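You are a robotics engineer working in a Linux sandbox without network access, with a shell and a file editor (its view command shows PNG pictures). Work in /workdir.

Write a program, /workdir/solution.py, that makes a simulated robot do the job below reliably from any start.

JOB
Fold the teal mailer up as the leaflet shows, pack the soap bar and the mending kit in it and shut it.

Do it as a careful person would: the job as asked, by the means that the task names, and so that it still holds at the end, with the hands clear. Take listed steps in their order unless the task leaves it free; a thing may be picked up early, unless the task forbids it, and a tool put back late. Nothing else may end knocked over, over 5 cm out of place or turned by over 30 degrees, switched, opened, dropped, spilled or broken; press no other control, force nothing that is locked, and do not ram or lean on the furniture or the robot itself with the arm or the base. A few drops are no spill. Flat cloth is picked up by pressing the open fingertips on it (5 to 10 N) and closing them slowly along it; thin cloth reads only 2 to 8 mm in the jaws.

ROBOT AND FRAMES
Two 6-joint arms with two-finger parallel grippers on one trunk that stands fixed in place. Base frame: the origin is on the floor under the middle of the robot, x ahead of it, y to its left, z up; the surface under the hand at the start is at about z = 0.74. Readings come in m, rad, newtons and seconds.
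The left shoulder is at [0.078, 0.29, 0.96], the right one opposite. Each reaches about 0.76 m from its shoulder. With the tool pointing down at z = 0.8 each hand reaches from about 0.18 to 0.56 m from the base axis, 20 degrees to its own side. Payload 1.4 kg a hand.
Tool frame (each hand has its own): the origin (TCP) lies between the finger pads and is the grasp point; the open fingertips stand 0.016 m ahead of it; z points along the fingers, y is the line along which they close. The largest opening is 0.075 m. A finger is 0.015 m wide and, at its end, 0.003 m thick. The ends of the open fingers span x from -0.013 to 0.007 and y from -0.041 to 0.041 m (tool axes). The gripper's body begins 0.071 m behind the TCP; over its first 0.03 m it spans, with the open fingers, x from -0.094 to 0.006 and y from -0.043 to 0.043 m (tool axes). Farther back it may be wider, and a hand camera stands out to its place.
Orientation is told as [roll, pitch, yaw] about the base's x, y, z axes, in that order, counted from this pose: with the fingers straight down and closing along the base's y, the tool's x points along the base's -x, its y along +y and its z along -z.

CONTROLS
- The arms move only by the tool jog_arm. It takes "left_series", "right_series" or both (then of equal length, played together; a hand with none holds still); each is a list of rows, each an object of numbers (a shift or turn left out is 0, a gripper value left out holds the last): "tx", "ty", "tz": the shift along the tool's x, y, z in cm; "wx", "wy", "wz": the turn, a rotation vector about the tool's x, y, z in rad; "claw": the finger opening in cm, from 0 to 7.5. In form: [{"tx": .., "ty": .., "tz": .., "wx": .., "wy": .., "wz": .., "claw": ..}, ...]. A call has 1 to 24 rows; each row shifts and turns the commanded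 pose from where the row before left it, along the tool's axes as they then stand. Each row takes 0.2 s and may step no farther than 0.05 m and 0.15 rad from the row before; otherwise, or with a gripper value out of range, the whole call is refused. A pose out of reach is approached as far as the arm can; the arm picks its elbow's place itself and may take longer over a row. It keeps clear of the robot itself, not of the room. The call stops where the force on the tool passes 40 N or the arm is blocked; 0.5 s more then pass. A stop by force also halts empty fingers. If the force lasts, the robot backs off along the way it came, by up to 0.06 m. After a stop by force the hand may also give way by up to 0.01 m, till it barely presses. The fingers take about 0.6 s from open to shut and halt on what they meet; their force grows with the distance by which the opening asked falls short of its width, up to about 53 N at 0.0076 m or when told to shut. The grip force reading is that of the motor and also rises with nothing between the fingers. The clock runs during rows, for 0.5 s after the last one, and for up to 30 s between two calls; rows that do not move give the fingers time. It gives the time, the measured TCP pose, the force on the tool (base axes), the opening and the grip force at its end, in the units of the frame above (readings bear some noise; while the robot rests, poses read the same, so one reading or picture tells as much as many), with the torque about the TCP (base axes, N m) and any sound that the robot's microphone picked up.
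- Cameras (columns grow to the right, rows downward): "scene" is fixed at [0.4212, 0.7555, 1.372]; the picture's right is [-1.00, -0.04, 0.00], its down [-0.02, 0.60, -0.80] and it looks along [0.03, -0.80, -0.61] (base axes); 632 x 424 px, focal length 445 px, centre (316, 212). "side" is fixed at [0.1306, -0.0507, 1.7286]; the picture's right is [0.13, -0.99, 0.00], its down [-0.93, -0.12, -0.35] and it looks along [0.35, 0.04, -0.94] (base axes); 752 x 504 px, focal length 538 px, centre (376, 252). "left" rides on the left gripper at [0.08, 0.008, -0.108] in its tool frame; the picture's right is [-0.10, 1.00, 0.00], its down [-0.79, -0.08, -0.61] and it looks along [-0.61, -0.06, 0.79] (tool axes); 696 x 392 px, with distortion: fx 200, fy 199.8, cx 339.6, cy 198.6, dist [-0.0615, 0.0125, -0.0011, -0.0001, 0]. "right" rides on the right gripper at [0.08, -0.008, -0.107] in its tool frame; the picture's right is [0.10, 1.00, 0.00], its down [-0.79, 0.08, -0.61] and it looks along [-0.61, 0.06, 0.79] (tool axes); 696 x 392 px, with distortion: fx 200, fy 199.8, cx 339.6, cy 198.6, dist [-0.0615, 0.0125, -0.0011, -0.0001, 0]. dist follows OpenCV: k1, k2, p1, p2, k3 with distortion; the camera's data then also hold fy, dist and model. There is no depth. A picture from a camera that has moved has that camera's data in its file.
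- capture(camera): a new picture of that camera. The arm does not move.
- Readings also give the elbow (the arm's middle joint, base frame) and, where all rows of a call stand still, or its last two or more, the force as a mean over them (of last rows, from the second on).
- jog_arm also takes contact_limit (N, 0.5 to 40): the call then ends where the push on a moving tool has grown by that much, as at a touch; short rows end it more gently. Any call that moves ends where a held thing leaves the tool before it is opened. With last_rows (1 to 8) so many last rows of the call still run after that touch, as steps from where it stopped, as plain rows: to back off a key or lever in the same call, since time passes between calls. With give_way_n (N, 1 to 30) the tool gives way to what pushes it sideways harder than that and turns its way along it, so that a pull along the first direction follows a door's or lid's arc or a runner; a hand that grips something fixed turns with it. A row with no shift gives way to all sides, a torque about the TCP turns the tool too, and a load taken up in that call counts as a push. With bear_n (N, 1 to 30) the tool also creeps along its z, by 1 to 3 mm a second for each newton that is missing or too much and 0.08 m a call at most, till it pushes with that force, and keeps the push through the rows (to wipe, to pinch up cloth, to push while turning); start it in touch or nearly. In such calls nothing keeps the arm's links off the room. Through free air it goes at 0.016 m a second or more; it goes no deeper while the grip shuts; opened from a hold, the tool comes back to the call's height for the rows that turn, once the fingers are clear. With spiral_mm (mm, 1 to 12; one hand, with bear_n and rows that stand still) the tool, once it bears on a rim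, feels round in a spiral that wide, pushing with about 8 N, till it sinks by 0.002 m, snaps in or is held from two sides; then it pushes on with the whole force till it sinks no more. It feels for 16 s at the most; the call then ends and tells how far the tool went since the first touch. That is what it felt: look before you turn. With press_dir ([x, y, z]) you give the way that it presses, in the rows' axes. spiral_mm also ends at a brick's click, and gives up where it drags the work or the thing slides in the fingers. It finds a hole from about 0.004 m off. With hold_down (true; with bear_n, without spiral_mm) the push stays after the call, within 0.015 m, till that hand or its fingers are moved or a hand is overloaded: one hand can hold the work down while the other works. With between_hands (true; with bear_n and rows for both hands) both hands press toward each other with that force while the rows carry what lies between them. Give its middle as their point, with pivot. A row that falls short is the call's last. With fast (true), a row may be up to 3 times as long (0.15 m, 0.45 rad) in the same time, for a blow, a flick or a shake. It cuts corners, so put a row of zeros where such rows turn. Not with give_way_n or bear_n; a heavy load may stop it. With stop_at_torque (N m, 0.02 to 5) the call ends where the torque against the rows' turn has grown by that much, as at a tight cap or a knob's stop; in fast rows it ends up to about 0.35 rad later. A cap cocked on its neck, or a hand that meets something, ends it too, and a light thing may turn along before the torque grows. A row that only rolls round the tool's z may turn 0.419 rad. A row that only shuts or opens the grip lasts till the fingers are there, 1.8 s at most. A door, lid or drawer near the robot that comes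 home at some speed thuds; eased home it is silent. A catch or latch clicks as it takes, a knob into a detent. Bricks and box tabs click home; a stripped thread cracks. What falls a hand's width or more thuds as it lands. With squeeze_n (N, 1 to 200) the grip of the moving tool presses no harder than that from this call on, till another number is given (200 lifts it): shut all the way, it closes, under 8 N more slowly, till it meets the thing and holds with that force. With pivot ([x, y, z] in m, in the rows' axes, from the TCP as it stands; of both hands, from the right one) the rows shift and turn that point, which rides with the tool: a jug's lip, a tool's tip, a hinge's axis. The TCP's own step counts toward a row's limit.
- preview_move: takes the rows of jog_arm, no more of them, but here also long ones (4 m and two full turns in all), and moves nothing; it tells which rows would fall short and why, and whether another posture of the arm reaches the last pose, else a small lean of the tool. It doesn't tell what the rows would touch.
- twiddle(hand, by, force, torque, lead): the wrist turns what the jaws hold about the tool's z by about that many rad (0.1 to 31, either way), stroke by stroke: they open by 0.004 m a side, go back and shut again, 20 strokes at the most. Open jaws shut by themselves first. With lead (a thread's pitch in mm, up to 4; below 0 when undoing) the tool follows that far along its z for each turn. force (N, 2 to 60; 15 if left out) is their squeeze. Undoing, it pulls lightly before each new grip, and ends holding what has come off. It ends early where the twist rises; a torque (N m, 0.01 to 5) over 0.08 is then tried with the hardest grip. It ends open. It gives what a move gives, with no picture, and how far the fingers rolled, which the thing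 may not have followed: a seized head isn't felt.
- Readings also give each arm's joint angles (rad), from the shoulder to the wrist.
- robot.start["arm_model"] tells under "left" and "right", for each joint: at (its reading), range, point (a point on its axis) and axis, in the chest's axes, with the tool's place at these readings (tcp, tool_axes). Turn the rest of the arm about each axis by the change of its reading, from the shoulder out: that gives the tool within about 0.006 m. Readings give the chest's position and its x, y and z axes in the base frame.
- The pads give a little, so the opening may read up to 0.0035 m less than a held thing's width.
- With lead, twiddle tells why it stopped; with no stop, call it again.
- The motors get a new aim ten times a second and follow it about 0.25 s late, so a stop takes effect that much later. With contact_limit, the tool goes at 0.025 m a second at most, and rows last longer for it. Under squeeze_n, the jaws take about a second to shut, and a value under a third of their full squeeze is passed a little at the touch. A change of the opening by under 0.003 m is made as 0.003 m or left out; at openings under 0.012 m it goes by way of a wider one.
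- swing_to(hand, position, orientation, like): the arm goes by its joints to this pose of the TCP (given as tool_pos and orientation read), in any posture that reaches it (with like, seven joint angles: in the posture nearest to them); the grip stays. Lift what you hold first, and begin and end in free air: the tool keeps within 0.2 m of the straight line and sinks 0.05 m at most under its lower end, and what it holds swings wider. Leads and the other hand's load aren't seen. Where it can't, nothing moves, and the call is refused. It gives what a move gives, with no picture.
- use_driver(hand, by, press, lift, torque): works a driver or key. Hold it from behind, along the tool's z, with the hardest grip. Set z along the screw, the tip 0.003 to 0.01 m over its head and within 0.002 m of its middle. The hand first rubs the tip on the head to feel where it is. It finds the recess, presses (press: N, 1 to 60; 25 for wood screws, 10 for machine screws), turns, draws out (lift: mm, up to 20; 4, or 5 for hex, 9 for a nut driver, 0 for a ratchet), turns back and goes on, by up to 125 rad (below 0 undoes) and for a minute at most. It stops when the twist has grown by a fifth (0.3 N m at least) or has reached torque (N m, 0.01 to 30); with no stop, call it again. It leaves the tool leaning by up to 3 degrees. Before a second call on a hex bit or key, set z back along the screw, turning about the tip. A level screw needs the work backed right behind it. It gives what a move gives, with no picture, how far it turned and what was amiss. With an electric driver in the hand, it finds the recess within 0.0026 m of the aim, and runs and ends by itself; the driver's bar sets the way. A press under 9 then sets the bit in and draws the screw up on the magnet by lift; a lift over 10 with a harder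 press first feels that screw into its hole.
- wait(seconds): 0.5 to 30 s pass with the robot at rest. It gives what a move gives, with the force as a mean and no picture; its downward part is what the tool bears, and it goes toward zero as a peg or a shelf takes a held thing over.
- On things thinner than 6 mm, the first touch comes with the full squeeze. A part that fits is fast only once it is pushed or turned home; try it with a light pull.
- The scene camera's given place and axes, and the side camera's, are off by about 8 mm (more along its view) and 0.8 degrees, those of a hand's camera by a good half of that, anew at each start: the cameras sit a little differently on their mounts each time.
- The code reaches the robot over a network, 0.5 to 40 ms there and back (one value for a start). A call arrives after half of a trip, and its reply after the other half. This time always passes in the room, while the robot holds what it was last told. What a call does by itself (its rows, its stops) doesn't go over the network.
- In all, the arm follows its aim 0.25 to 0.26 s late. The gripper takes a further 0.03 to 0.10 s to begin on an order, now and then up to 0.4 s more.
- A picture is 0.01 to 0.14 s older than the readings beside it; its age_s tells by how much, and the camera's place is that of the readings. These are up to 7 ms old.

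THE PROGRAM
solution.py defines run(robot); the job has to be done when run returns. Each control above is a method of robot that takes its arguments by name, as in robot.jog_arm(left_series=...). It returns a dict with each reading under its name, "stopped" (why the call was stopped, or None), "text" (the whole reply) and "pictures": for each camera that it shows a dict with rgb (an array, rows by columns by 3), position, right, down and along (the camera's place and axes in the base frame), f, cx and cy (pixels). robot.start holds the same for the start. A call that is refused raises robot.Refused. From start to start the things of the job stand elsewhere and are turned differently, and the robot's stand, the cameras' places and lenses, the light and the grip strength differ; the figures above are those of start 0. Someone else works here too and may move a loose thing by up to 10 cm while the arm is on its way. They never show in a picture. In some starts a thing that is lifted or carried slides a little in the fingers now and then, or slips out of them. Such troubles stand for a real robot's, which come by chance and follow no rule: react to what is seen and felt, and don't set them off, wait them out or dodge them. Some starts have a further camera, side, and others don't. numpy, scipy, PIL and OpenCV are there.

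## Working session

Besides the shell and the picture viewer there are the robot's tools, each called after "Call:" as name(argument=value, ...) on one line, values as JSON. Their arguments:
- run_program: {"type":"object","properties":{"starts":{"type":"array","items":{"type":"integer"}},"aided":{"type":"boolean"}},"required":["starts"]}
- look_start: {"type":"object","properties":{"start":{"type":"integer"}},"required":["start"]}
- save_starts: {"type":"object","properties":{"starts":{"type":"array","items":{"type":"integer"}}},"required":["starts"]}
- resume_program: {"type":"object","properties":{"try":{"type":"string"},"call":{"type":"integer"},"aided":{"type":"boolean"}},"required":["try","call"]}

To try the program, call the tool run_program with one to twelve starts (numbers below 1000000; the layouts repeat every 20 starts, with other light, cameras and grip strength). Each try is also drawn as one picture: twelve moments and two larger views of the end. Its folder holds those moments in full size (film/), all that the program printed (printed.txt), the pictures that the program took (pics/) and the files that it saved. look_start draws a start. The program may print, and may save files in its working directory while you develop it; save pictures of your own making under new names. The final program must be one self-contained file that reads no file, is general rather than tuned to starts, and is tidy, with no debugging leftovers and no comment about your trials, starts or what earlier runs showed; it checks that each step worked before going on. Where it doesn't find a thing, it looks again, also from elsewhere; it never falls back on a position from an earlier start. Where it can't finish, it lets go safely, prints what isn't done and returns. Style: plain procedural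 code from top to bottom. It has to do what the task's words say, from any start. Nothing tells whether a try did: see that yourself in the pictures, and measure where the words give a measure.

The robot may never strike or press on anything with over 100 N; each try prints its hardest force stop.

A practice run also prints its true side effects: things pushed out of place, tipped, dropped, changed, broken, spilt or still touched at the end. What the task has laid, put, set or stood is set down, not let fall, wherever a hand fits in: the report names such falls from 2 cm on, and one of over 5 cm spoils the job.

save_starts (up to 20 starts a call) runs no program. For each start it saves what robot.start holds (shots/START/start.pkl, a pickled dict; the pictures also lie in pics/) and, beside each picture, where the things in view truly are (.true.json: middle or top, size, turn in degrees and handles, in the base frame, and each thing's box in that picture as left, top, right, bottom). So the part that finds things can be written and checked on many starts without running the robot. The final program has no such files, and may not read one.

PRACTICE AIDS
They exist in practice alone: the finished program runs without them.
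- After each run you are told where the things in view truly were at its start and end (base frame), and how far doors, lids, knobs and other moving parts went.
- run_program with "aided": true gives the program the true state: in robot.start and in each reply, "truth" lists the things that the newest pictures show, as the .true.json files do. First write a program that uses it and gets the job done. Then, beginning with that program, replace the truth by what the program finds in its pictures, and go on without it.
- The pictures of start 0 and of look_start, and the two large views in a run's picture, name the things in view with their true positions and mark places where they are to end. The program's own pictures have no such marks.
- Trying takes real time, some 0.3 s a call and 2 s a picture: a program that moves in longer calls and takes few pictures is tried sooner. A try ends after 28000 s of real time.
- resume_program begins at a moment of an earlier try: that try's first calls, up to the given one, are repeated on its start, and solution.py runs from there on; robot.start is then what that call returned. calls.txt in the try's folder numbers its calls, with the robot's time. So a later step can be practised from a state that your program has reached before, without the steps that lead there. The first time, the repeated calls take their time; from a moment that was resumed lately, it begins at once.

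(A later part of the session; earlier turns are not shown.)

Call:
run_program(starts=[4,6,7,8,15,17], aided=true)

```text
start 4: the program ran to its end; ended at 756 s after 418 calls; force stops 3, the hardest at 40 N; side effects: none; picture: runs/093_start4/film.png
truly, at the start (base frame, m): teal mailer middle [0.276, 0.015, 0.741], turned -106.0 degrees; soap bar middle [0.396, 0.37, 0.749], turned -13.0 degrees; teal mailer inside top [0.28, 0.014, 0.743], turned -106.0 degrees; mending kit middle [0.326, -0.274, 0.749], turned -30.0 degrees; teal mailer left wall top middle [0.319, 0.164, 0.741], turned to 0.0 degrees (shut 90.0, open 0.0); teal mailer left outer wall middle [0.309, 0.13, 0.741], turned to -0.0 degrees (shut 90.0, open 0.0); teal mailer left inner wall middle [0.328, 0.197, 0.741], turned to 0.0 degrees (shut 90.0, open 0.0); teal mailer right outer wall middle [0.244, -0.1, 0.741], turned to -0.0 degrees (shut 90.0, open 0.0); teal mailer left front ear middle [0.225, 0.143, 0.741], turned to -0.0 degrees (shut 90.0, open 0.0); teal mailer right wall top middle [0.234, -0.134, 0.741], turned to 0.0 degrees (shut 90.0, open 0.0); teal mailer right back ear middle [0.328, -0.113, 0.741], turned to 0.0 degrees (shut 90.0, open 0.0); teal mailer right front ear middle [0.166, -0.067, 0.741], turned to -0.0 degrees (shut 90.0, open 0.0); teal mailer back wall middle [0.359, -0.008, 0.741], turned to -0.0 degrees (shut 90.0, open 0.0); teal mailer left back ear middle [0.387, 0.097, 0.741], turned to 0.0 degrees (shut 90.0, open 0.0); teal mailer right inner wall middle [0.225, -0.167, 0.741], turned to 0.0 degrees (shut 90.0, open 0.0); teal mailer front wall middle [0.195, 0.038, 0.741], turned to 0.0 degrees (shut 90.0, open 0.0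)
truly, at the end (base frame, m): teal mailer middle [0.457, 0.012, 0.741], turned -102.0 degrees; soap bar middle [0.396, 0.37, 0.749], turned -13.0 degrees; teal mailer inside top [0.461, 0.011, 0.743], turned -102.0 degrees; mending kit middle [0.386, -0.346, 0.749], turned -1.0 degrees; teal mailer left inner wall middle [0.48, 0.121, 0.823], turned to 68.1 degrees (shut 90.0, open 0.0); teal mailer left wall top middle [0.484, 0.137, 0.795], turned to 3.8 degrees (shut 90.0, open 0.0); teal mailer right inner wall middle [0.418, -0.171, 0.757], turned to 4.4 degrees (shut 90.0, open 0.0); teal mailer right lid wing middle [0.522, -0.104, 0.85], turned to -1.0 degrees (shut 90.0, open 0.0); teal mailer right wall top middle [0.425, -0.139, 0.746], turned to 11.7 degrees (shut 90.0, open 0.0); teal mailer left front ear middle [0.441, 0.104, 0.774], turned to 86.5 degrees (shut 90.0, open 0.0); teal mailer right front ear middle [0.405, -0.066, 0.774], turned to 85.1 degrees (shut 90.0, open 0.0); teal mailer left outer wall middle [0.479, 0.117, 0.767], turned to 53.9 degrees (shut 90.0, open 0.0); teal mailer right back ear middle [0.473, -0.082, 0.775], turned to 80.6 degrees (shut 90.0, open 0.0); teal mailer right outer wall middle [0.432, -0.105, 0.743], turned to 3.3 degrees (shut 90.0, open 0.0); teal mailer left lid wing middle [0.557, 0.092, 0.854], turned to 20.4 degrees (shut 90.0, open 0.0); teal mailer left back ear middle [0.509, 0.087, 0.775], turned to 92.2 degrees (shut 90.0, open 0.0)
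truly, parts that move: teal mailer left wall top turns from 90 (shut) to 0 (open) degrees: 0 at the start, -32 to 48.9 on the way, 3.8 at the end; teal mailer left outer wall turns from 90 (shut) to 0 (open) degrees: -0 at the start, -2.5 to 98.4 on the way, 53.9 at the end; teal mailer left inner wall turns from 90 (shut) to 0 (open) degrees: 0 at the start, 0 to 122.1 on the way, 68.1 at the end; teal mailer right outer wall turns from 90 (shut) to 0 (open) degrees: -0 at the start, -0 to 12.4 on the way, 3.3 at the end; teal mailer left front ear turns from 90 (shut) to 0 (open) degrees: -0 at the start, -74.1 to 166.6 on the way, 86.5 at the end; teal mailer right wall top turns from 90 (shut) to 0 (open) degrees: 0 at the start, 0 to 29 on the way, 11.7 at the end; teal mailer right back ear turns from 90 (shut) to 0 (open) degrees: 0 at the start, -55 to 166 on the way, 80.6 at the end; teal mailer right front ear turns from 90 (shut) to 0 (open) degrees: -0 at the start, -74.1 to 164 on the way, 85.1 at the end
Trouble with locking the left side: the mailer is not as it was.
Trouble with pulling the walls upright: a move was cut short (stopped in row 9 (left hand): the force on the tool passed its limit at 40 N (the readings are from after the stop); the commanded pose is now the measured one).
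Trouble with pulling the walls upright: the mailer is not as it was.
Stopped: pulling the walls upright does not succeed. Not done: pulling the walls upright, locking the left side, locking the right side, packing the soap bar, packing the mending kit, folding the left wing, folding the right wing, folding the tuck flap, shutting the lid.

start 6: the program ran to its end; ended at 664 s after 353 calls; force stops 1, the hardest at 40 N; side effects: none; picture: runs/093_start6/film.png
truly, at the start (base frame, m): teal mailer middle [0.34, 0.063, 0.741], turned -104.0 degrees; soap bar middle [0.439, 0.363, 0.749], turned -117.0 degrees; teal mailer inside top [0.344, 0.062, 0.743], turned -104.0 degrees; mending kit middle [0.438, -0.394, 0.749], turned 64.0 degrees; striped t-shirt middle [0.468, -0.71, 0.772], its own corners (two of the hem, then the upper outer ends) [[0.389, -0.715, 0.741], [0.461, -0.706, 0.741], [0.518, -0.809, 0.741], [0.414, -0.634, 0.741]], the middle of its top edge [0.552, -0.733, 0.745], 20% lying open; teal mailer left inner wall middle [0.386, 0.246, 0.741], turned to 0.0 degrees (shut 90.0, open 0.0); teal mailer left wall top middle [0.378, 0.213, 0.741], turned to 0.0 degrees (shut 90.0, open 0.0); teal mailer left front ear middle [0.285, 0.188, 0.741], turned to -0.0 degrees (shut 90.0, open 0.0); teal mailer left outer wall middle [0.369, 0.179, 0.741], turned to -0.0 degrees (shut 90.0, open 0.0); teal mailer right inner wall middle [0.295, -0.121, 0.741], turned to 0.0 degrees (shut 90.0, open 0.0)
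truly, at the end (base frame, m): teal mailer middle [0.437, 0.018, 0.741], turned -94.0 degrees; soap bar middle [0.439, 0.363, 0.749], turned -117.0 degrees; teal mailer inside top [0.441, 0.017, 0.743], turned -94.0 degrees; mending kit middle [0.438, -0.394, 0.749], turned 64.0 degrees; teal mailer left wall top middle [0.445, 0.142, 0.797], turned to 32.6 degrees (shut 90.0, open 0.0); teal mailer left inner wall middle [0.443, 0.113, 0.811], turned to 71.6 degrees (shut 90.0, open 0.0); teal mailer right inner wall middle [0.425, -0.17, 0.752], turned to 2.9 degrees (shut 90.0, open 0.0); teal mailer right lid wing middle [0.516, -0.088, 0.851], turned to 0.1 degrees (shut 90.0, open 0.0); teal mailer left front ear middle [0.411, 0.106, 0.773], turned to 86.4 degrees (shut 90.0, open 0.0); teal mailer right front ear middle [0.399, -0.067, 0.773], turned to 85.8 degrees (shut 90.0, open 0.0); teal mailer left outer wall middle [0.444, 0.124, 0.768], turned to 55.4 degrees (shut 90.0, open 0.0); teal mailer right wall top middle [0.427, -0.137, 0.743], turned to 13.0 degrees (shut 90.0, open 0.0); teal mailer left lid wing middle [0.521, 0.111, 0.855], turned to 21.4 degrees (shut 90.0, open 0.0); teal mailer right back ear middle [0.466, -0.073, 0.775], turned to 82.1 degrees (shut 90.0, open 0.0); teal mailer right outer wall middle [0.429, -0.102, 0.742], turned to 0.2 degrees (shut 90.0, open 0.0); teal mailer left back ear middle [0.477, 0.1, 0.775], turned to 89.2 degrees (shut 90.0, open 0.0)
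truly, parts that move: teal mailer left inner wall turns from 90 (shut) to 0 (open) degrees: 0 at the start, 0 to 122.2 on the way, 71.6 at the end; teal mailer left wall top turns from 90 (shut) to 0 (open) degrees: 0 at the start, -0.3 to 59.9 on the way, 32.6 at the end; teal mailer left front ear turns from 90 (shut) to 0 (open) degrees: -0 at the start, -78 to 166.5 on the way, 86.4 at the end; teal mailer left outer wall turns from 90 (shut) to 0 (open) degrees: -0 at the start, -4.4 to 99.7 on the way, 55.4 at the end; teal mailer right inner wall turns from 90 (shut) to 0 (open) degrees: 0 at the start, 0 to 13.3 on the way, 2.9 at the end; teal mailer right wall top turns from 90 (shut) to 0 (open) degrees: 0 at the start, 0 to 30 on the way, 13 at the end; teal mailer right outer wall turns from 90 (shut) to 0 (open) degrees: -0 at the start, -0.1 to 5.6 on the way, 0.2 at the end; teal mailer right back ear turns from 90 (shut) to 0 (open) degrees: 0 at the start, -75.8 to 158.4 on the way, 82.1 at the end
Trouble with pulling the walls upright: the mailer is not as it was.
Trouble with pulling the walls upright: the mailer is not as it was.
Stopped: pulling the walls upright does not succeed. Not done: pulling the walls upright, locking the left side, locking the right side, packing the soap bar, packing the mending kit, folding the left wing, folding the right wing, folding the tuck flap, shutting the lid.

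start 7: the program ran to its end; ended at 761 s after 417 calls; force stops 1, the hardest at 40 N; side effects: none; picture: runs/093_start7/film.png
truly, at the start (base frame, m): teal mailer middle [0.306, 0.033, 0.741], turned -80.0 degrees; soap bar middle [0.309, 0.427, 0.749], turned 59.0 degrees; teal mailer inside top [0.31, 0.034, 0.743], turned -80.0 degrees; mending kit middle [0.313, -0.265, 0.749], turned -98.0 degrees; teal mailer right front ear middle [0.243, -0.089, 0.741], turned to -0.0 degrees (shut 90.0, open 0.0); teal mailer left back ear middle [0.369, 0.156, 0.741], turned to 0.0 degrees (shut 90.0, open 0.0); teal mailer right outer wall middle [0.327, -0.085, 0.741], turned to -0.0 degrees (shut 90.0, open 0.0); teal mailer left wall top middle [0.278, 0.186, 0.741], turned to 0.0 degrees (shut 90.0, open 0.0); teal mailer left inner wall middle [0.272, 0.219, 0.741], turned to 0.0 degrees (shut 90.0, open 0.0); teal mailer left outer wall middle [0.284, 0.151, 0.741], turned to -0.0 degrees (shut 90.0, open 0.0); teal mailer front wall middle [0.222, 0.018, 0.741], turned to 0.0 degrees (shut 90.0, open 0.0); teal mailer right wall top middle [0.334, -0.119, 0.741], turned to 0.0 degrees (shut 90.0, open 0.0); teal mailer right inner wall middle [0.34, -0.153, 0.741], turned to 0.0 degrees (shut 90.0, open 0.0); teal mailer left lid wing middle [0.455, 0.162, 0.741], turned to 0.0 degrees (shut 90.0, open 0.0); teal mailer right back ear middle [0.408, -0.058, 0.741], turned to 0.0 degrees (shut 90.0, open 0.0); teal mailer left front ear middle [0.203, 0.125, 0.741], turned to -0.0 degrees (shut 90.0, open 0.0)
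truly, at the end (base frame, m): teal mailer middle [0.446, 0.021, 0.741], turned -96.0 degrees; soap bar middle [0.309, 0.427, 0.749], turned 59.0 degrees; teal mailer inside top [0.45, 0.021, 0.743], turned -96.0 degrees; mending kit middle [0.386, -0.336, 0.749], turned -180.0 degrees; teal mailer left wall top middle [0.46, 0.146, 0.796], turned to 31.1 degrees (shut 90.0, open 0.0); teal mailer left inner wall middle [0.457, 0.117, 0.808], turned to 79.1 degrees (shut 90.0, open 0.0); teal mailer right inner wall middle [0.425, -0.165, 0.753], turned to 5.2 degrees (shut 90.0, open 0.0); teal mailer right lid wing middle [0.521, -0.088, 0.851], turned to 0.2 degrees (shut 90.0, open 0.0); teal mailer left front ear middle [0.424, 0.109, 0.773], turned to 89.6 degrees (shut 90.0, open 0.0); teal mailer right front ear middle [0.405, -0.06, 0.773], turned to 87.5 degrees (shut 90.0, open 0.0); teal mailer right wall top middle [0.429, -0.132, 0.743], turned to 13.4 degrees (shut 90.0, open 0.0); teal mailer left outer wall middle [0.458, 0.128, 0.767], turned to 53.8 degrees (shut 90.0, open 0.0); teal mailer right back ear middle [0.471, -0.07, 0.775], turned to 83.5 degrees (shut 90.0, open 0.0); teal mailer right outer wall middle [0.433, -0.098, 0.742], turned to 0.2 degrees (shut 90.0, open 0.0); teal mailer left lid wing middle [0.536, 0.111, 0.855], turned to 19.6 degrees (shut 90.0, open 0.0); teal mailer left back ear middle [0.49, 0.102, 0.775], turned to 89.1 degrees (shut 90.0, open 0.0)
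truly, parts that move: teal mailer right front ear turns from 90 (shut) to 0 (open) degrees: -0 at the start, -78 to 168.4 on the way, 87.5 at the end; teal mailer left back ear turns from 90 (shut) to 0 (open) degrees: 0 at the start, -76 to 172 on the way, 89.1 at the end; teal mailer right outer wall turns from 90 (shut) to 0 (open) degrees: -0 at the start, -0.2 to 12.4 on the way, 0.2 at the end; teal mailer left wall top turns from 90 (shut) to 0 (open) degrees: 0 at the start, -41.3 to 59.5 on the way, 31.1 at the end; teal mailer left inner wall turns from 90 (shut) to 0 (open) degrees: 0 at the start, 0 to 143.7 on the way, 79.1 at the end; teal mailer left outer wall turns from 90 (shut) to 0 (open) degrees: -0 at the start, -0.5 to 97.8 on the way, 53.8 at the end; teal mailer front wall turns from 90 (shut) to 0 (open) degrees: 0 at the start, 0 to 161.5 on the way, 86.6 at the end; teal mailer right wall top turns from 90 (shut) to 0 (open) degrees: 0 at the start, 0 to 29.8 on the way, 13.4 at the end
Trouble with pulling the walls upright: the mailer is not as it was.
Stopped: pulling the walls upright does not succeed. Not done: pulling the walls upright, locking the left side, locking the right side, packing the soap bar, packing the mending kit, folding the left wing, folding the right wing, folding the tuck flap, shutting the lid.

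start 8: the program ran to its end; ended at 782 s after 428 calls; force stops 2, the hardest at 40 N; side effects: none; picture: runs/093_start8/film.png
truly, at the start (base frame, m): teal mailer middle [0.351, 0.05, 0.741], turned -69.0 degrees; soap bar middle [0.454, 0.414, 0.749], turned 111.0 degrees; teal mailer inside top [0.355, 0.051, 0.743], turned -69.0 degrees; mending kit middle [0.421, -0.242, 0.749], turned -20.0 degrees; teal mailer right front ear middle [0.311, -0.082, 0.741], turned to -0.0 degrees (shut 90.0, open 0.0); teal mailer right outer wall middle [0.394, -0.063, 0.741], turned to -0.0 degrees (shut 90.0, open 0.0); teal mailer right wall top middle [0.406, -0.095, 0.741], turned to 0.0 degrees (shut 90.0, open 0.0); teal mailer left back ear middle [0.392, 0.181, 0.741], turned to 0.0 degrees (shut 90.0, open 0.0); teal mailer right inner wall middle [0.418, -0.127, 0.741], turned to 0.0 degrees (shut 90.0, open 0.0); teal mailer left inner wall middle [0.285, 0.227, 0.741], turned to 0.0 degrees (shut 90.0, open 0.0); teal mailer front wall middle [0.272, 0.02, 0.741], turned to 0.0 degrees (shut 90.0, open 0.0); teal mailer left wall top middle [0.297, 0.195, 0.741], turned to 0.0 degrees (shut 90.0, open 0.0); teal mailer left lid wing middle [0.475, 0.203, 0.741], turned to 0.0 degrees (shut 90.0, open 0.0); teal mailer left outer wall middle [0.309, 0.162, 0.741], turned to -0.0 degrees (shut 90.0, open 0.0); teal mailer right back ear middle [0.469, -0.022, 0.741], turned to 0.0 degrees (shut 90.0, open 0.0); teal mailer back wall middle [0.432, 0.08, 0.741], turned to -0.0 degrees (shut 90.0, open 0.0)
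truly, at the end (base frame, m): teal mailer middle [0.439, 0.003, 0.741], turned -93.0 degrees; soap bar middle [0.454, 0.414, 0.749], turned 111.0 degrees; teal mailer inside top [0.443, 0.002, 0.743], turned -93.0 degrees; mending kit middle [0.419, -0.336, 0.749], turned 1.0 degrees; teal mailer left wall top middle [0.446, 0.13, 0.795], turned to 26.3 degrees (shut 90.0, open 0.0); teal mailer left inner wall middle [0.444, 0.103, 0.813], turned to 73.4 degrees (shut 90.0, open 0.0); teal mailer right inner wall middle [0.429, -0.185, 0.752], turned to 6.2 degrees (shut 90.0, open 0.0); teal mailer left front ear middle [0.408, 0.091, 0.775], turned to 85.6 degrees (shut 90.0, open 0.0); teal mailer left outer wall middle [0.445, 0.11, 0.767], turned to 52.4 degrees (shut 90.0, open 0.0); teal mailer right front ear middle [0.399, -0.082, 0.775], turned to 86.4 degrees (shut 90.0, open 0.0); teal mailer right wall top middle [0.431, -0.152, 0.743], turned to 9.8 degrees (shut 90.0, open 0.0); teal mailer right lid wing middle [0.532, -0.103, 0.847], turned to 0.5 degrees (shut 90.0, open 0.0); teal mailer right back ear middle [0.473, -0.086, 0.777], turned to 85.3 degrees (shut 90.0, open 0.0); teal mailer right outer wall middle [0.433, -0.117, 0.742], turned to 0.4 degrees (shut 90.0, open 0.0); teal mailer left lid wing middle [0.536, 0.096, 0.851], turned to 19.7 degrees (shut 90.0, open 0.0); teal mailer left back ear middle [0.482, 0.086, 0.777], turned to 88.9 degrees (shut 90.0, open 0.0)
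truly, parts that move: teal mailer right front ear turns from 90 (shut) to 0 (open) degrees: -0 at the start, -77 to 167.1 on the way, 86.4 at the end; teal mailer right outer wall turns from 90 (shut) to 0 (open) degrees: -0 at the start, -0 to 7.2 on the way, 0.4 at the end; teal mailer right wall top turns from 90 (shut) to 0 (open) degrees: 0 at the start, 0 to 26 on the way, 9.8 at the end; teal mailer left back ear turns from 90 (shut) to 0 (open) degrees: 0 at the start, -77.7 to 172 on the way, 88.9 at the end; teal mailer right inner wall turns from 90 (shut) to 0 (open) degrees: 0 at the start, 0 to 19 on the way, 6.2 at the end; teal mailer left inner wall turns from 90 (shut) to 0 (open) degrees: 0 at the start, 0 to 125.5 on the way, 73.4 at the end; teal mailer front wall turns from 90 (shut) to 0 (open) degrees: 0 at the start, 0 to 161.3 on the way, 80 at the end; teal mailer left wall top turns from 90 (shut) to 0 (open) degrees: 0 at the start, 0 to 55.4 on the way, 26.3 at the end
Stopped: pulling the walls upright does not succeed. Not done: pulling the walls upright, locking the left side, locking the right side, packing the soap bar, packing the mending kit, folding the left wing, folding the right wing, folding the tuck flap, shutting the lid.

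start 15: the program ran to its end; ended at 717 s after 391 calls; force stops 0; side effects: none; picture: runs/093_start15/film.png
truly, at the start (base frame, m): teal mailer middle [0.348, -0.006, 0.741], turned -124.0 degrees; soap bar middle [0.431, 0.367, 0.749], turned 149.0 degrees; teal mailer inside top [0.351, -0.009, 0.743], turned -124.0 degrees; mending kit middle [0.425, -0.328, 0.749], turned 140.0 degrees; teal mailer left front ear middle [0.34, 0.131, 0.741], turned to -0.0 degrees (shut 90.0, open 0.0); teal mailer left wall top middle [0.435, 0.121, 0.741], turned to 0.0 degrees (shut 90.0, open 0.0); teal mailer left outer wall middle [0.416, 0.093, 0.741], turned to -0.0 degrees (shut 90.0, open 0.0); teal mailer left inner wall middle [0.455, 0.15, 0.741], turned to 0.0 degrees (shut 90.0, open 0.0); teal mailer right wall top middle [0.26, -0.134, 0.741], turned to 0.0 degrees (shut 90.0, open 0.0); teal mailer right outer wall middle [0.28, -0.105, 0.741], turned to -0.0 degrees (shut 90.0, open 0.0); teal mailer right back ear middle [0.355, -0.144, 0.741], turned to 0.0 degrees (shut 90.0, open 0.0); teal mailer right inner wall middle [0.241, -0.162, 0.741], turned to 0.0 degrees (shut 90.0, open 0.0); teal mailer front wall middle [0.277, 0.042, 0.741], turned to 0.0 degrees (shut 90.0, open 0.0); teal mailer right front ear middle [0.217, -0.048, 0.741], turned to -0.0 degrees (shut 90.0, open 0.0); teal mailer right lid wing middle [0.431, -0.185, 0.741], turned to 0.0 degrees (shut 90.0, open 0.0); teal mailer left back ear middle [0.479, 0.036, 0.741], turned to 0.0 degrees (shut 90.0, open 0.0)
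truly, at the end (base frame, m): teal mailer middle [0.444, 0.026, 0.741], turned -95.0 degrees; soap bar middle [0.431, 0.367, 0.749], turned 149.0 degrees; teal mailer inside top [0.448, 0.025, 0.743], turned -95.0 degrees; mending kit middle [0.423, -0.341, 0.749], turned -179.0 degrees; teal mailer left wall top middle [0.453, 0.148, 0.798], turned to 31.8 degrees (shut 90.0, open 0.0); teal mailer left inner wall middle [0.451, 0.119, 0.811], turned to 72.9 degrees (shut 90.0, open 0.0); teal mailer right lid wing middle [0.517, -0.081, 0.852], turned to 0.3 degrees (shut 90.0, open 0.0); teal mailer right inner wall middle [0.429, -0.161, 0.753], turned to 4.7 degrees (shut 90.0, open 0.0); teal mailer left front ear middle [0.418, 0.114, 0.773], turned to 88.5 degrees (shut 90.0, open 0.0); teal mailer left outer wall middle [0.452, 0.131, 0.768], turned to 57.1 degrees (shut 90.0, open 0.0); teal mailer right front ear middle [0.405, -0.058, 0.773], turned to 85.7 degrees (shut 90.0, open 0.0); teal mailer right wall top middle [0.431, -0.129, 0.743], turned to 13.0 degrees (shut 90.0, open 0.0); teal mailer left lid wing middle [0.525, 0.118, 0.856], turned to 21.9 degrees (shut 90.0, open 0.0); teal mailer right back ear middle [0.47, -0.065, 0.774], turned to 81.4 degrees (shut 90.0, open 0.0); teal mailer right outer wall middle [0.434, -0.094, 0.742], turned to 0.3 degrees (shut 90.0, open 0.0); teal mailer left back ear middle [0.483, 0.108, 0.774], turned to 89.2 degrees (shut 90.0, open 0.0)
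truly, parts that move: teal mailer left front ear turns from 90 (shut) to 0 (open) degrees: -0 at the start, -77.2 to 169.3 on the way, 88.5 at the end; teal mailer left wall top turns from 90 (shut) to 0 (open) degrees: 0 at the start, -11.4 to 59.8 on the way, 31.8 at the end; teal mailer left outer wall turns from 90 (shut) to 0 (open) degrees: -0 at the start, -4.2 to 100.8 on the way, 57.1 at the end; teal mailer left inner wall turns from 90 (shut) to 0 (open) degrees: 0 at the start, 0 to 125.7 on the way, 72.9 at the end; teal mailer right wall top turns from 90 (shut) to 0 (open) degrees: 0 at the start, 0 to 29.5 on the way, 13 at the end; teal mailer right outer wall turns from 90 (shut) to 0 (open) degrees: -0 at the start, -0.1 to 5.5 on the way, 0.3 at the end; teal mailer right back ear turns from 90 (shut) to 0 (open) degrees: 0 at the start, -75.5 to 156.7 on the way, 81.4 at the end; teal mailer right inner wall turns from 90 (shut) to 0 (open) degrees: 0 at the start, 0 to 14.4 on the way, 4.7 at the end
Trouble with pulling the walls upright: the mailer is not as it was.
Trouble with pulling the walls upright: the mailer is not as it was.
Stopped: pulling the walls upright does not succeed. Not done: pulling the walls upright, locking the left side, locking the right side, packing the soap bar, packing the mending kit, folding the left wing, folding the right wing, folding the tuck flap, shutting the lid.

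start 17: the program ran to its end; ended at 595 s after 321 calls; force stops 1, the hardest at 40 N; side effects: none; picture: runs/093_start17/film.png
truly, at the start (base frame, m): teal mailer middle [0.466, 0.157, 0.741], turned -96.0 degrees; soap bar middle [0.395, 0.374, 0.749], turned -94.0 degrees; teal mailer inside top [0.47, 0.156, 0.743], turned -96.0 degrees; mending kit middle [0.498, -0.25, 0.749], turned -16.0 degrees; teal mailer left front ear middle [0.395, 0.274, 0.741], turned to -0.0 degrees (shut 90.0, open 0.0); teal mailer front wall middle [0.381, 0.166, 0.741], turned to 0.0 degrees (shut 90.0, open 0.0); teal mailer left outer wall middle [0.479, 0.276, 0.741], turned to -0.0 degrees (shut 90.0, open 0.0); striped t-shirt middle [0.518, -0.66, 0.772], its own corners (two of the hem, then the upper outer ends) [[0.439, -0.665, 0.741], [0.511, -0.656, 0.741], [0.568, -0.759, 0.741], [0.464, -0.584, 0.741]], the middle of its top edge [0.602, -0.683, 0.745], 20% lying open; teal mailer left wall top middle [0.483, 0.311, 0.741], turned to 0.0 degrees (shut 90.0, open 0.0); teal mailer right front ear middle [0.37, 0.058, 0.741], turned to -0.0 degrees (shut 90.0, open 0.0); teal mailer left inner wall middle [0.487, 0.345, 0.741], turned to 0.0 degrees (shut 90.0, open 0.0); teal mailer right outer wall middle [0.453, 0.037, 0.741], turned to -0.0 degrees (shut 90.0, open 0.0); teal mailer left back ear middle [0.562, 0.255, 0.741], turned to 0.0 degrees (shut 90.0, open 0.0); teal mailer back wall middle [0.551, 0.147, 0.741], turned to -0.0 degrees (shut 90.0, open 0.0); teal mailer right wall top middle [0.449, 0.003, 0.741], turned to 0.0 degrees (shut 90.0, open 0.0); teal mailer right inner wall middle [0.445, -0.031, 0.741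], turned to 0.0 degrees (shut 90.0, open 0.0)
truly, at the end (base frame, m): teal mailer middle [0.441, 0.065, 0.742], turned -95.0 degrees; soap bar middle [0.395, 0.374, 0.749], turned -94.0 degrees; teal mailer inside top [0.445, 0.065, 0.743], turned -95.0 degrees; mending kit middle [0.479, -0.334, 0.749], turned 2.0 degrees; teal mailer left inner wall middle [0.45, 0.17, 0.825], turned to 66.9 degrees (shut 90.0, open 0.0); teal mailer left wall top middle [0.452, 0.188, 0.798], turned to 4.0 degrees (shut 90.0, open 0.0); teal mailer right inner wall middle [0.426, -0.122, 0.751], turned to 4.9 degrees (shut 90.0, open 0.0); teal mailer left front ear middle [0.412, 0.155, 0.776], turned to 85.0 degrees (shut 90.0, open 0.0); teal mailer left outer wall middle [0.45, 0.17, 0.768], turned to 58.1 degrees (shut 90.0, open 0.0); teal mailer right lid wing middle [0.515, -0.042, 0.852], turned to 0.1 degrees (shut 90.0, open 0.0); teal mailer left lid wing middle [0.525, 0.157, 0.855], turned to 18.0 degrees (shut 90.0, open 0.0); teal mailer right wall top middle [0.429, -0.089, 0.742], turned to 11.3 degrees (shut 90.0, open 0.0); teal mailer right front ear middle [0.397, -0.018, 0.776], turned to 85.7 degrees (shut 90.0, open 0.0); teal mailer left back ear middle [0.481, 0.147, 0.774], turned to 90.5 degrees (shut 90.0, open 0.0); teal mailer right outer wall middle [0.431, -0.055, 0.741], turned to -0.0 degrees (shut 90.0, open 0.0); teal mailer right back ear middle [0.467, -0.025, 0.774], turned to 84.5 degrees (shut 90.0, open 0.0)
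truly, parts that move: teal mailer left front ear turns from 90 (shut) to 0 (open) degrees: -0 at the start, -78.7 to 166.7 on the way, 85 at the end; teal mailer front wall turns from 90 (shut) to 0 (open) degrees: 0 at the start, 0 to 161.7 on the way, 78.1 at the end; teal mailer left outer wall turns from 90 (shut) to 0 (open) degrees: -0 at the start, -2.3 to 102.1 on the way, 58.1 at the end; teal mailer left wall top turns from 90 (shut) to 0 (open) degrees: 0 at the start, -18.5 to 41.8 on the way, 4 at the end; teal mailer right front ear turns from 90 (shut) to 0 (open) degrees: -0 at the start, -78.7 to 166.2 on the way, 85.7 at the end; teal mailer left inner wall turns from 90 (shut) to 0 (open) degrees: 0 at the start, 0 to 121.3 on the way, 66.9 at the end; teal mailer right outer wall turns from 90 (shut) to 0 (open) degrees: -0 at the start, -0 to 6.4 on the way, -0 at the end; teal mailer left back ear turns from 90 (shut) to 0 (open) degrees: 0 at the start, -76.1 to 172 on the way, 90.5 at the end
Trouble with pulling the walls upright: the mailer is not as it was.
Trouble with pulling the walls upright: the mailer is not as it was.
Trouble with pulling the walls upright: a move was cut short (stopped in row 9 (left hand): the force on the tool passed its limit at 40 N (the readings are from after the stop); the commanded pose is now the measured one).
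Trouble with pulling the walls upright: the mailer is not as it was.
Stopped: pulling the walls upright does not succeed. Not done: pulling the walls upright, locking the left side, locking the right side, packing the soap bar, packing the mending kit, folding the left wing, folding the right wing, folding the tuck flap, shutting the lid.
```

```bash
cd /workdir/runs; for d in 093*; do echo "-- $d"; grep "^==\|PRINT\|heard" $d/log.txt | sed 's/ t=.*//; s/the //g; s/== //; s/ call//' | cut -c1-70 | tr '\n' ';'; echo; done
```

```text
-- 093_start15
finding blank 0;sliding mailer 21;sliding mailer 31;sliding mailer 41;curling side flaps 51;starting back wall 59;sliding mailer 79;raising back wall 89;sliding mailer 104;starting front wall 114;making room by mending kit 132;raising front wall 147;turning left ears in 162;turning right ears in 180;pulling walls upright 198;locking left side 219;pulling walls upright 243;PRINT Trouble with pulling walls upright: mailer is not as it was.;pulling walls upright 263;PRINT Trouble with pulling walls upright: mailer is not as it was.;sliding mailer 283;pulling walls upright 293;locking left side 314;pulling walls upright 338;locking left side 359;PRINT Stopped: pulling walls upright does not succeed. Not done: pulli;end 391;
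-- 093_start17
finding blank 0;making room by mending kit 21;sliding mailer 36;sliding mailer 46;curling side flaps 56;starting back wall 64;raising back wall 84;sliding mailer 99;starting front wall 109;raising front wall 127;turning left ears in 142;turning right ears in 160;pulling walls upright 178;locking left side 199;pulling walls upright 223;PRINT Trouble with pulling walls upright: mailer is not as it was.;pulling walls upright 243;PRINT Trouble with pulling walls upright: mailer is not as it was.;sliding mailer 263;pulling walls upright 273;PRINT Trouble with pulling walls upright: a move was cut short (stoppe;pulling walls upright 293;PRINT Trouble with pulling walls upright: mailer is not as it was.;PRINT Stopped: pulling walls upright does not succeed. Not done: pulli;end 321;
-- 093_start4
finding blank 0;making room by mending kit 21;sliding mailer 36;sliding mailer 46;curling side flaps 56;starting back wall 64;raising back wall 84;sliding mailer 99;starting front wall 109;raising front wall 127;turning left ears in 142;turning right ears in 160;pulling walls upright 178;locking left side 199;pulling walls upright 232;locking left side 253;pulling walls upright 280;locking left side 301;PRINT Trouble with locking left side: mailer is not as it was.;sliding mailer 339;sliding mailer 350;pulling walls upright 360;PRINT Trouble with pulling walls upright: a move was cut short (stoppe;sliding mailer 380;pulling walls upright 390;PRINT Trouble with pulling walls upright: mailer is not as it was.;PRINT Stopped: pulling walls upright does not succeed. Not done: pulli;end 418;
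-- 093_start6
finding blank 0;sliding mailer 21;curling side flaps 31;starting back wall 39;raising back wall 59;sliding mailer 74;starting front wall 84;raising front wall 102;turning left ears in 117;turning right ears in 135;pulling walls upright 153;locking left side 174;pulling walls upright 201;PRINT Trouble with pulling walls upright: mailer is not as it was.;pulling walls upright 221;PRINT Trouble with pulling walls upright: mailer is not as it was.;sliding mailer 241;pulling walls upright 251;locking left side 272;pulling walls upright 300;locking left side 321;PRINT Stopped: pulling walls upright does not succeed. Not done: pulli;end 353;
-- 093_start7
finding blank 0;making room by mending kit 21;sliding mailer 36;sliding mailer 46;curling side flaps 56;sliding mailer 64;starting back wall 74;raising back wall 94;sliding mailer 109;starting front wall 119;raising front wall 137;turning left ears in 152;turning right ears in 170;pulling walls upright 188;locking left side 209;pulling walls upright 236;locking left side 257;pulling walls upright 286;PRINT Trouble with pulling walls upright: mailer is not as it was.;pulling walls upright 306;locking left side 327;pulling walls upright 351;sliding mailer 375;locking left side 385;PRINT Stopped: pulling walls upright does not succeed. Not done: pulli;end 417;
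-- 093_start8
finding blank 0;making room by mending kit 21;sliding mailer 36;sliding mailer 46;curling side flaps 56;starting back wall 64;raising back wall 85;sliding mailer 100;starting front wall 110;raising front wall 128;turning left ears in 143;turning right ears in 161;pulling walls upright 179;locking left side 200;pulling walls upright 227;locking left side 248;pulling walls upright 275;locking left side 296;pulling walls upright 323;locking left side 344;pulling walls upright 371;locking left side 392;PRINT Stopped: pulling walls upright does not succeed. Not done: pulli;end 428;
```

```bash
cd /workdir/runs; awk '/== turning the right/{n=1} /== pulling/{m++} n&&m<2' 093_start15/log.txt | grep -v "lift_off\|release_floor\|hold_floor\|survey:[0-9]* L\|back_off\|turn_ear:" | cut -c1-170; for s in 8 17; do awk '/== locking/{n++} /== pulling/{m++} n&&m<2' 093_start$s/log.txt | grep "raise_side\|latch_side\|bear_down" | cut -c1-170|head -8; done
```

```text
== turning the right ears in call 180 t=332 real=679 clicks=0
#182 bear_down:862 L2,41,15 e-3,1,1 F0,0,0 |  | 0,0,1,0
#183 bear_down:863 L-1,44,3 e-6,4,0 F0,0,-19 |  | 0,0,1,0
#184 turn_ears:1127 R-10,-200,97 e0,0,2 F0,0,1 |  | 0,0,1,0
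#185 LOOK glance:800<turn_ears:1128 200/229 at 436,-1,-2 d0,0,0 err 0,0,1,0 | Lt=13(8) Li=4(10) 
#198 LOOK survey:786<attempt:1574 529/598 at 436,1,-2 d0,2,0 err 0,-2,1,0 | F=72 B=61 Lt=13(8) Li=4(10) Rfe=86(86) Rbe=83(82) 
== pulling the walls upright call 198 t=376 real=747 clicks=0
#200 bear_down:862 L3,41,15 e-2,1,1 F0,0,0 |  | 0,-2,1,0
#201 bear_down:863 L0,44,3 e-5,4,0 F0,0,-19 |  | 0,-2,1,0
#202 pull_walls:1151 R-12,-162,110 e-2,-2,0 F1,1,-1 o39.5 |  | 0,-2,1,0
#203 LOOK glance:800<pull_walls:1152 183/204 at 436,0,-2 d0,-1,0 err 0,-1,1,0 | Lt=13(8) Li=4(10) 
#204 pull_wall:1138 R26,-88,41 e-2,-2,1 F1,0,-1 o39.5 |  | 0,-1,1,0
#205 pull_wall:1139 R26,-86,40 e-2,0,0 F0,0,-1 o2.3 | Rbe=89 | 0,-1,1,0
#206 pull_wall:1142 R23,-85,39 e3,1,3 F-3,0,-3 o2.3 |  | 0,-1,1,0
#207 pull_wall:1143 R27,-86,42 e4,0,5 F1,1,-1 o30.0 | Rbe=82 | 0,-1,1,0
#208 pull_wall:1144 R25,-86,97 e2,0,2 F0,0,0 o30.0 |  | 0,-1,1,0
#209 pull_wall:1138 R-30,-85,41 e-1,1,1 F0,0,-1 o40.3 |  | 0,-1,1,0
#210 pull_wall:1139 R-30,-85,41 e-2,1,1 F0,0,-1 o1.9 | Rfe=90 | 0,-1,1,0
#211 pull_wall:1142 R-26,-87,40 e-6,-1,4 F5,0,-4 o1.9 |  | 0,-1,1,0
#212 pull_wall:1143 R-30,-86,39 e-7,0,1 F1,0,-1 o30.0 | Rfe=86 | 0,-1,1,0
#213 pull_wall:1144 R-24,-85,97 e-1,1,2 F0,0,-1 o30.0 |  | 0,-1,1,0
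#214 pull_walls:1155 R-26,-161,127 e-1,-1,2 F1,1,-1 o39.9 |  | 0,-1,1,0
#219 LOOK survey:786<attempt:1574 512/602 at 436,0,-2 d0,0,0 err 0,-1,1,0 | F=73 B=62 Lt=13(8) Li=3(10) 
== locking the left side call 219 t=413 real=802 clicks=0
#221 bear_down:862 R4,-42,16 e-1,-2,2 F0,0,0 |  | 0,-1,1,0
#222 bear_down:863 R0,-44,2 e-5,-4,-1 F0,0,-19 |  | 0,-1,1,0
#223 lock_side:1231 L-8,239,30 e0,1,0 F1,0,1 |  | 0,-1,1,0
#224 LOOK glance:800<lock_side:1233 149/203 at 436,0,-2 d0,0,0 err 0,-1,1,0 | Lt=13(8) Li=2(10) 
#225 raise_side:1190 L-10,209,10 e-2,1,0 F1,-1,0 |  | 0,-1,1,0
#226 raise_side:1191 L-12,71,87 e-4,-3,4 F1,-2,-2 o65.0 | Lo=92 Lt=18 Li=20 Lfe=97 Lbe=94 | 0,-1,1,0
#227 raise_side:1192 L-7,61,46 e1,-8,24 F6,-7,-20 o46.4 | B=63 Lo=101 Lt=38 Li=68 Lfe=131 Lbe=115 | 0,-1,1,0
#228 lock_side:1238 L-5,63,52 e3,-12,34 F7,-5,-20 o35.0 | Lt=14 Li=93 Lfe=128 | 0,-1,1,0
#229 latch_side:1206 L-3,67,56 e-1,-16,42 F8,-2,-20 o31.2 | F=69 B=61 Lt=-4 Li=110 Lfe=125 Lbe=111 | 0,-1,1,0
#230 latch_side:1207 L-4,66,57 e2,-18,41 F7,-1,-18 o30.0 | Lt=-8 Li=115 | 0,-1,1,0
#231 latch_side:1208 L-4,72,55 e2,-13,39 F7,8,-22 o29.6 | Li=117 Lfe=121 Lbe=108 | 0,-1,1,0
#232 latch_side:1209 L-6,74,54 e1,-15,38 F7,7,-24 o29.3 | Lo=98 Lt=-11 Li=119 | 0,-1,1,0
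#233 latch_side:1210 L-3,72,56 e3,-17,40 F6,2,-20 o28.9 | Lfe=119 Lbe=106 | 0,-1,1,0
#234 latch_side:1211 L-1,64,51 e1,-11,37 F6,-2,-17 o36.9 | Lt=4 Li=108 Lbe=109 | 0,-1,1,0
#235 latch_side:1212 L-3,74,107 e-1,-1,3 F0,0,-1 o30.0 | Lo=57 Lt=9 Li=69 Lfe=88 Lbe=91 | 0,-1,1,0
#236 lock_side:1241 L-16,160,126 e-1,0,1 F0,0,-1 o50.2 |  | 0,-1,1,0
#237 LOOK glance:800<lock_side:1242 95/119 at 437,0,-2 d1,0,0 err -1,-1,1,0 | F=69(69) B=61(62) Lo=54(55) Lt=45(9) Li=35(69) 
#238 lock_side:1247 L-26,153,123 e-1,3,-2 F0,0,-1 o50.2 |  | -1,-1,1,0
#243 LOOK survey:786<attempt:1574 411/516 at 437,-1,-2 d0,0,0 err -1,0,1,0 | Lt=45(9) Li=33(69) 
#202 bear_down:862 R3,-41,14 e-2,-1,0 F0,0,1 |  | 1,5,1,1
#203 bear_down:863 R0,-44,1 e-5,-4,-2 F0,0,-18 |  | 1,5,1,1
#206 raise_side:1190 L-8,208,9 e0,0,-2 F0,0,0 |  | 2,5,1,1
#207 raise_side:1191 L-10,72,87 e-2,-3,5 F1,-2,-1 o64.8 | Lo=91 Lt=23 Li=13 Lfe=93 | 2,5,1,1
#208 raise_side:1192 L-5,63,42 e3,-6,20 F5,-7,-17 o46.2 | B=64 Lo=98 Lt=27 Li=86 Lfe=120 Lbe=110 | 2,5,1,1
#210 latch_side:1206 L-2,69,52 e0,-13,38 F8,-2,-18 o30.5 | Lt=4 Li=114 Lfe=112 Lbe=105 | 2,5,1,1
#211 latch_side:1207 L-2,71,52 e4,-14,36 F6,-1,-15 o28.6 | Lo=95 Lt=1 Li=120 Lfe=107 Lbe=101 | 2,5,1,1
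#212 latch_side:1208 L-2,86,50 e4,1,34 F6,7,-19 o17.8 | Lo=90 Lt=25 Lfe=90 Lbe=90 | 2,5,1,1
#201 bear_down:862 R4,-41,13 e-1,-1,-1 F0,0,1 |  | -2,7,1,1
#202 bear_down:863 R-1,-44,-1 e-6,-4,-4 F0,0,-17 |  | -2,7,1,1
#205 raise_side:1190 L-11,209,7 e-4,1,-3 F0,0,0 |  | -2,7,1,1
#206 raise_side:1191 L-12,71,85 e-4,-4,3 F0,-1,-1 o65.5 | Lo=91 Lt=22 Li=16 Lfe=94 Lbe=93 | -2,7,1,1
#207 raise_side:1192 L-7,60,46 e1,-8,24 F5,-6,-18 o46.3 | B=63 Lo=101 Lt=42 Li=62 Lfe=138 Lbe=116 | -2,7,1,1
#209 latch_side:1206 L-3,66,58 e-1,-17,45 F7,-1,-20 o28.1 | F=68 B=60 Lt=-15 Li=118 Lfe=131 Lbe=113 | -2,7,1,1
#210 latch_side:1207 L-3,69,63 e3,-16,47 F6,0,-18 o19.0 | Lt=-17 | -2,7,1,1
#211 latch_side:1208 L-2,75,62 e4,-9,46 F6,8,-23 o18.5 | Li=121 | -2,7,1,1
```

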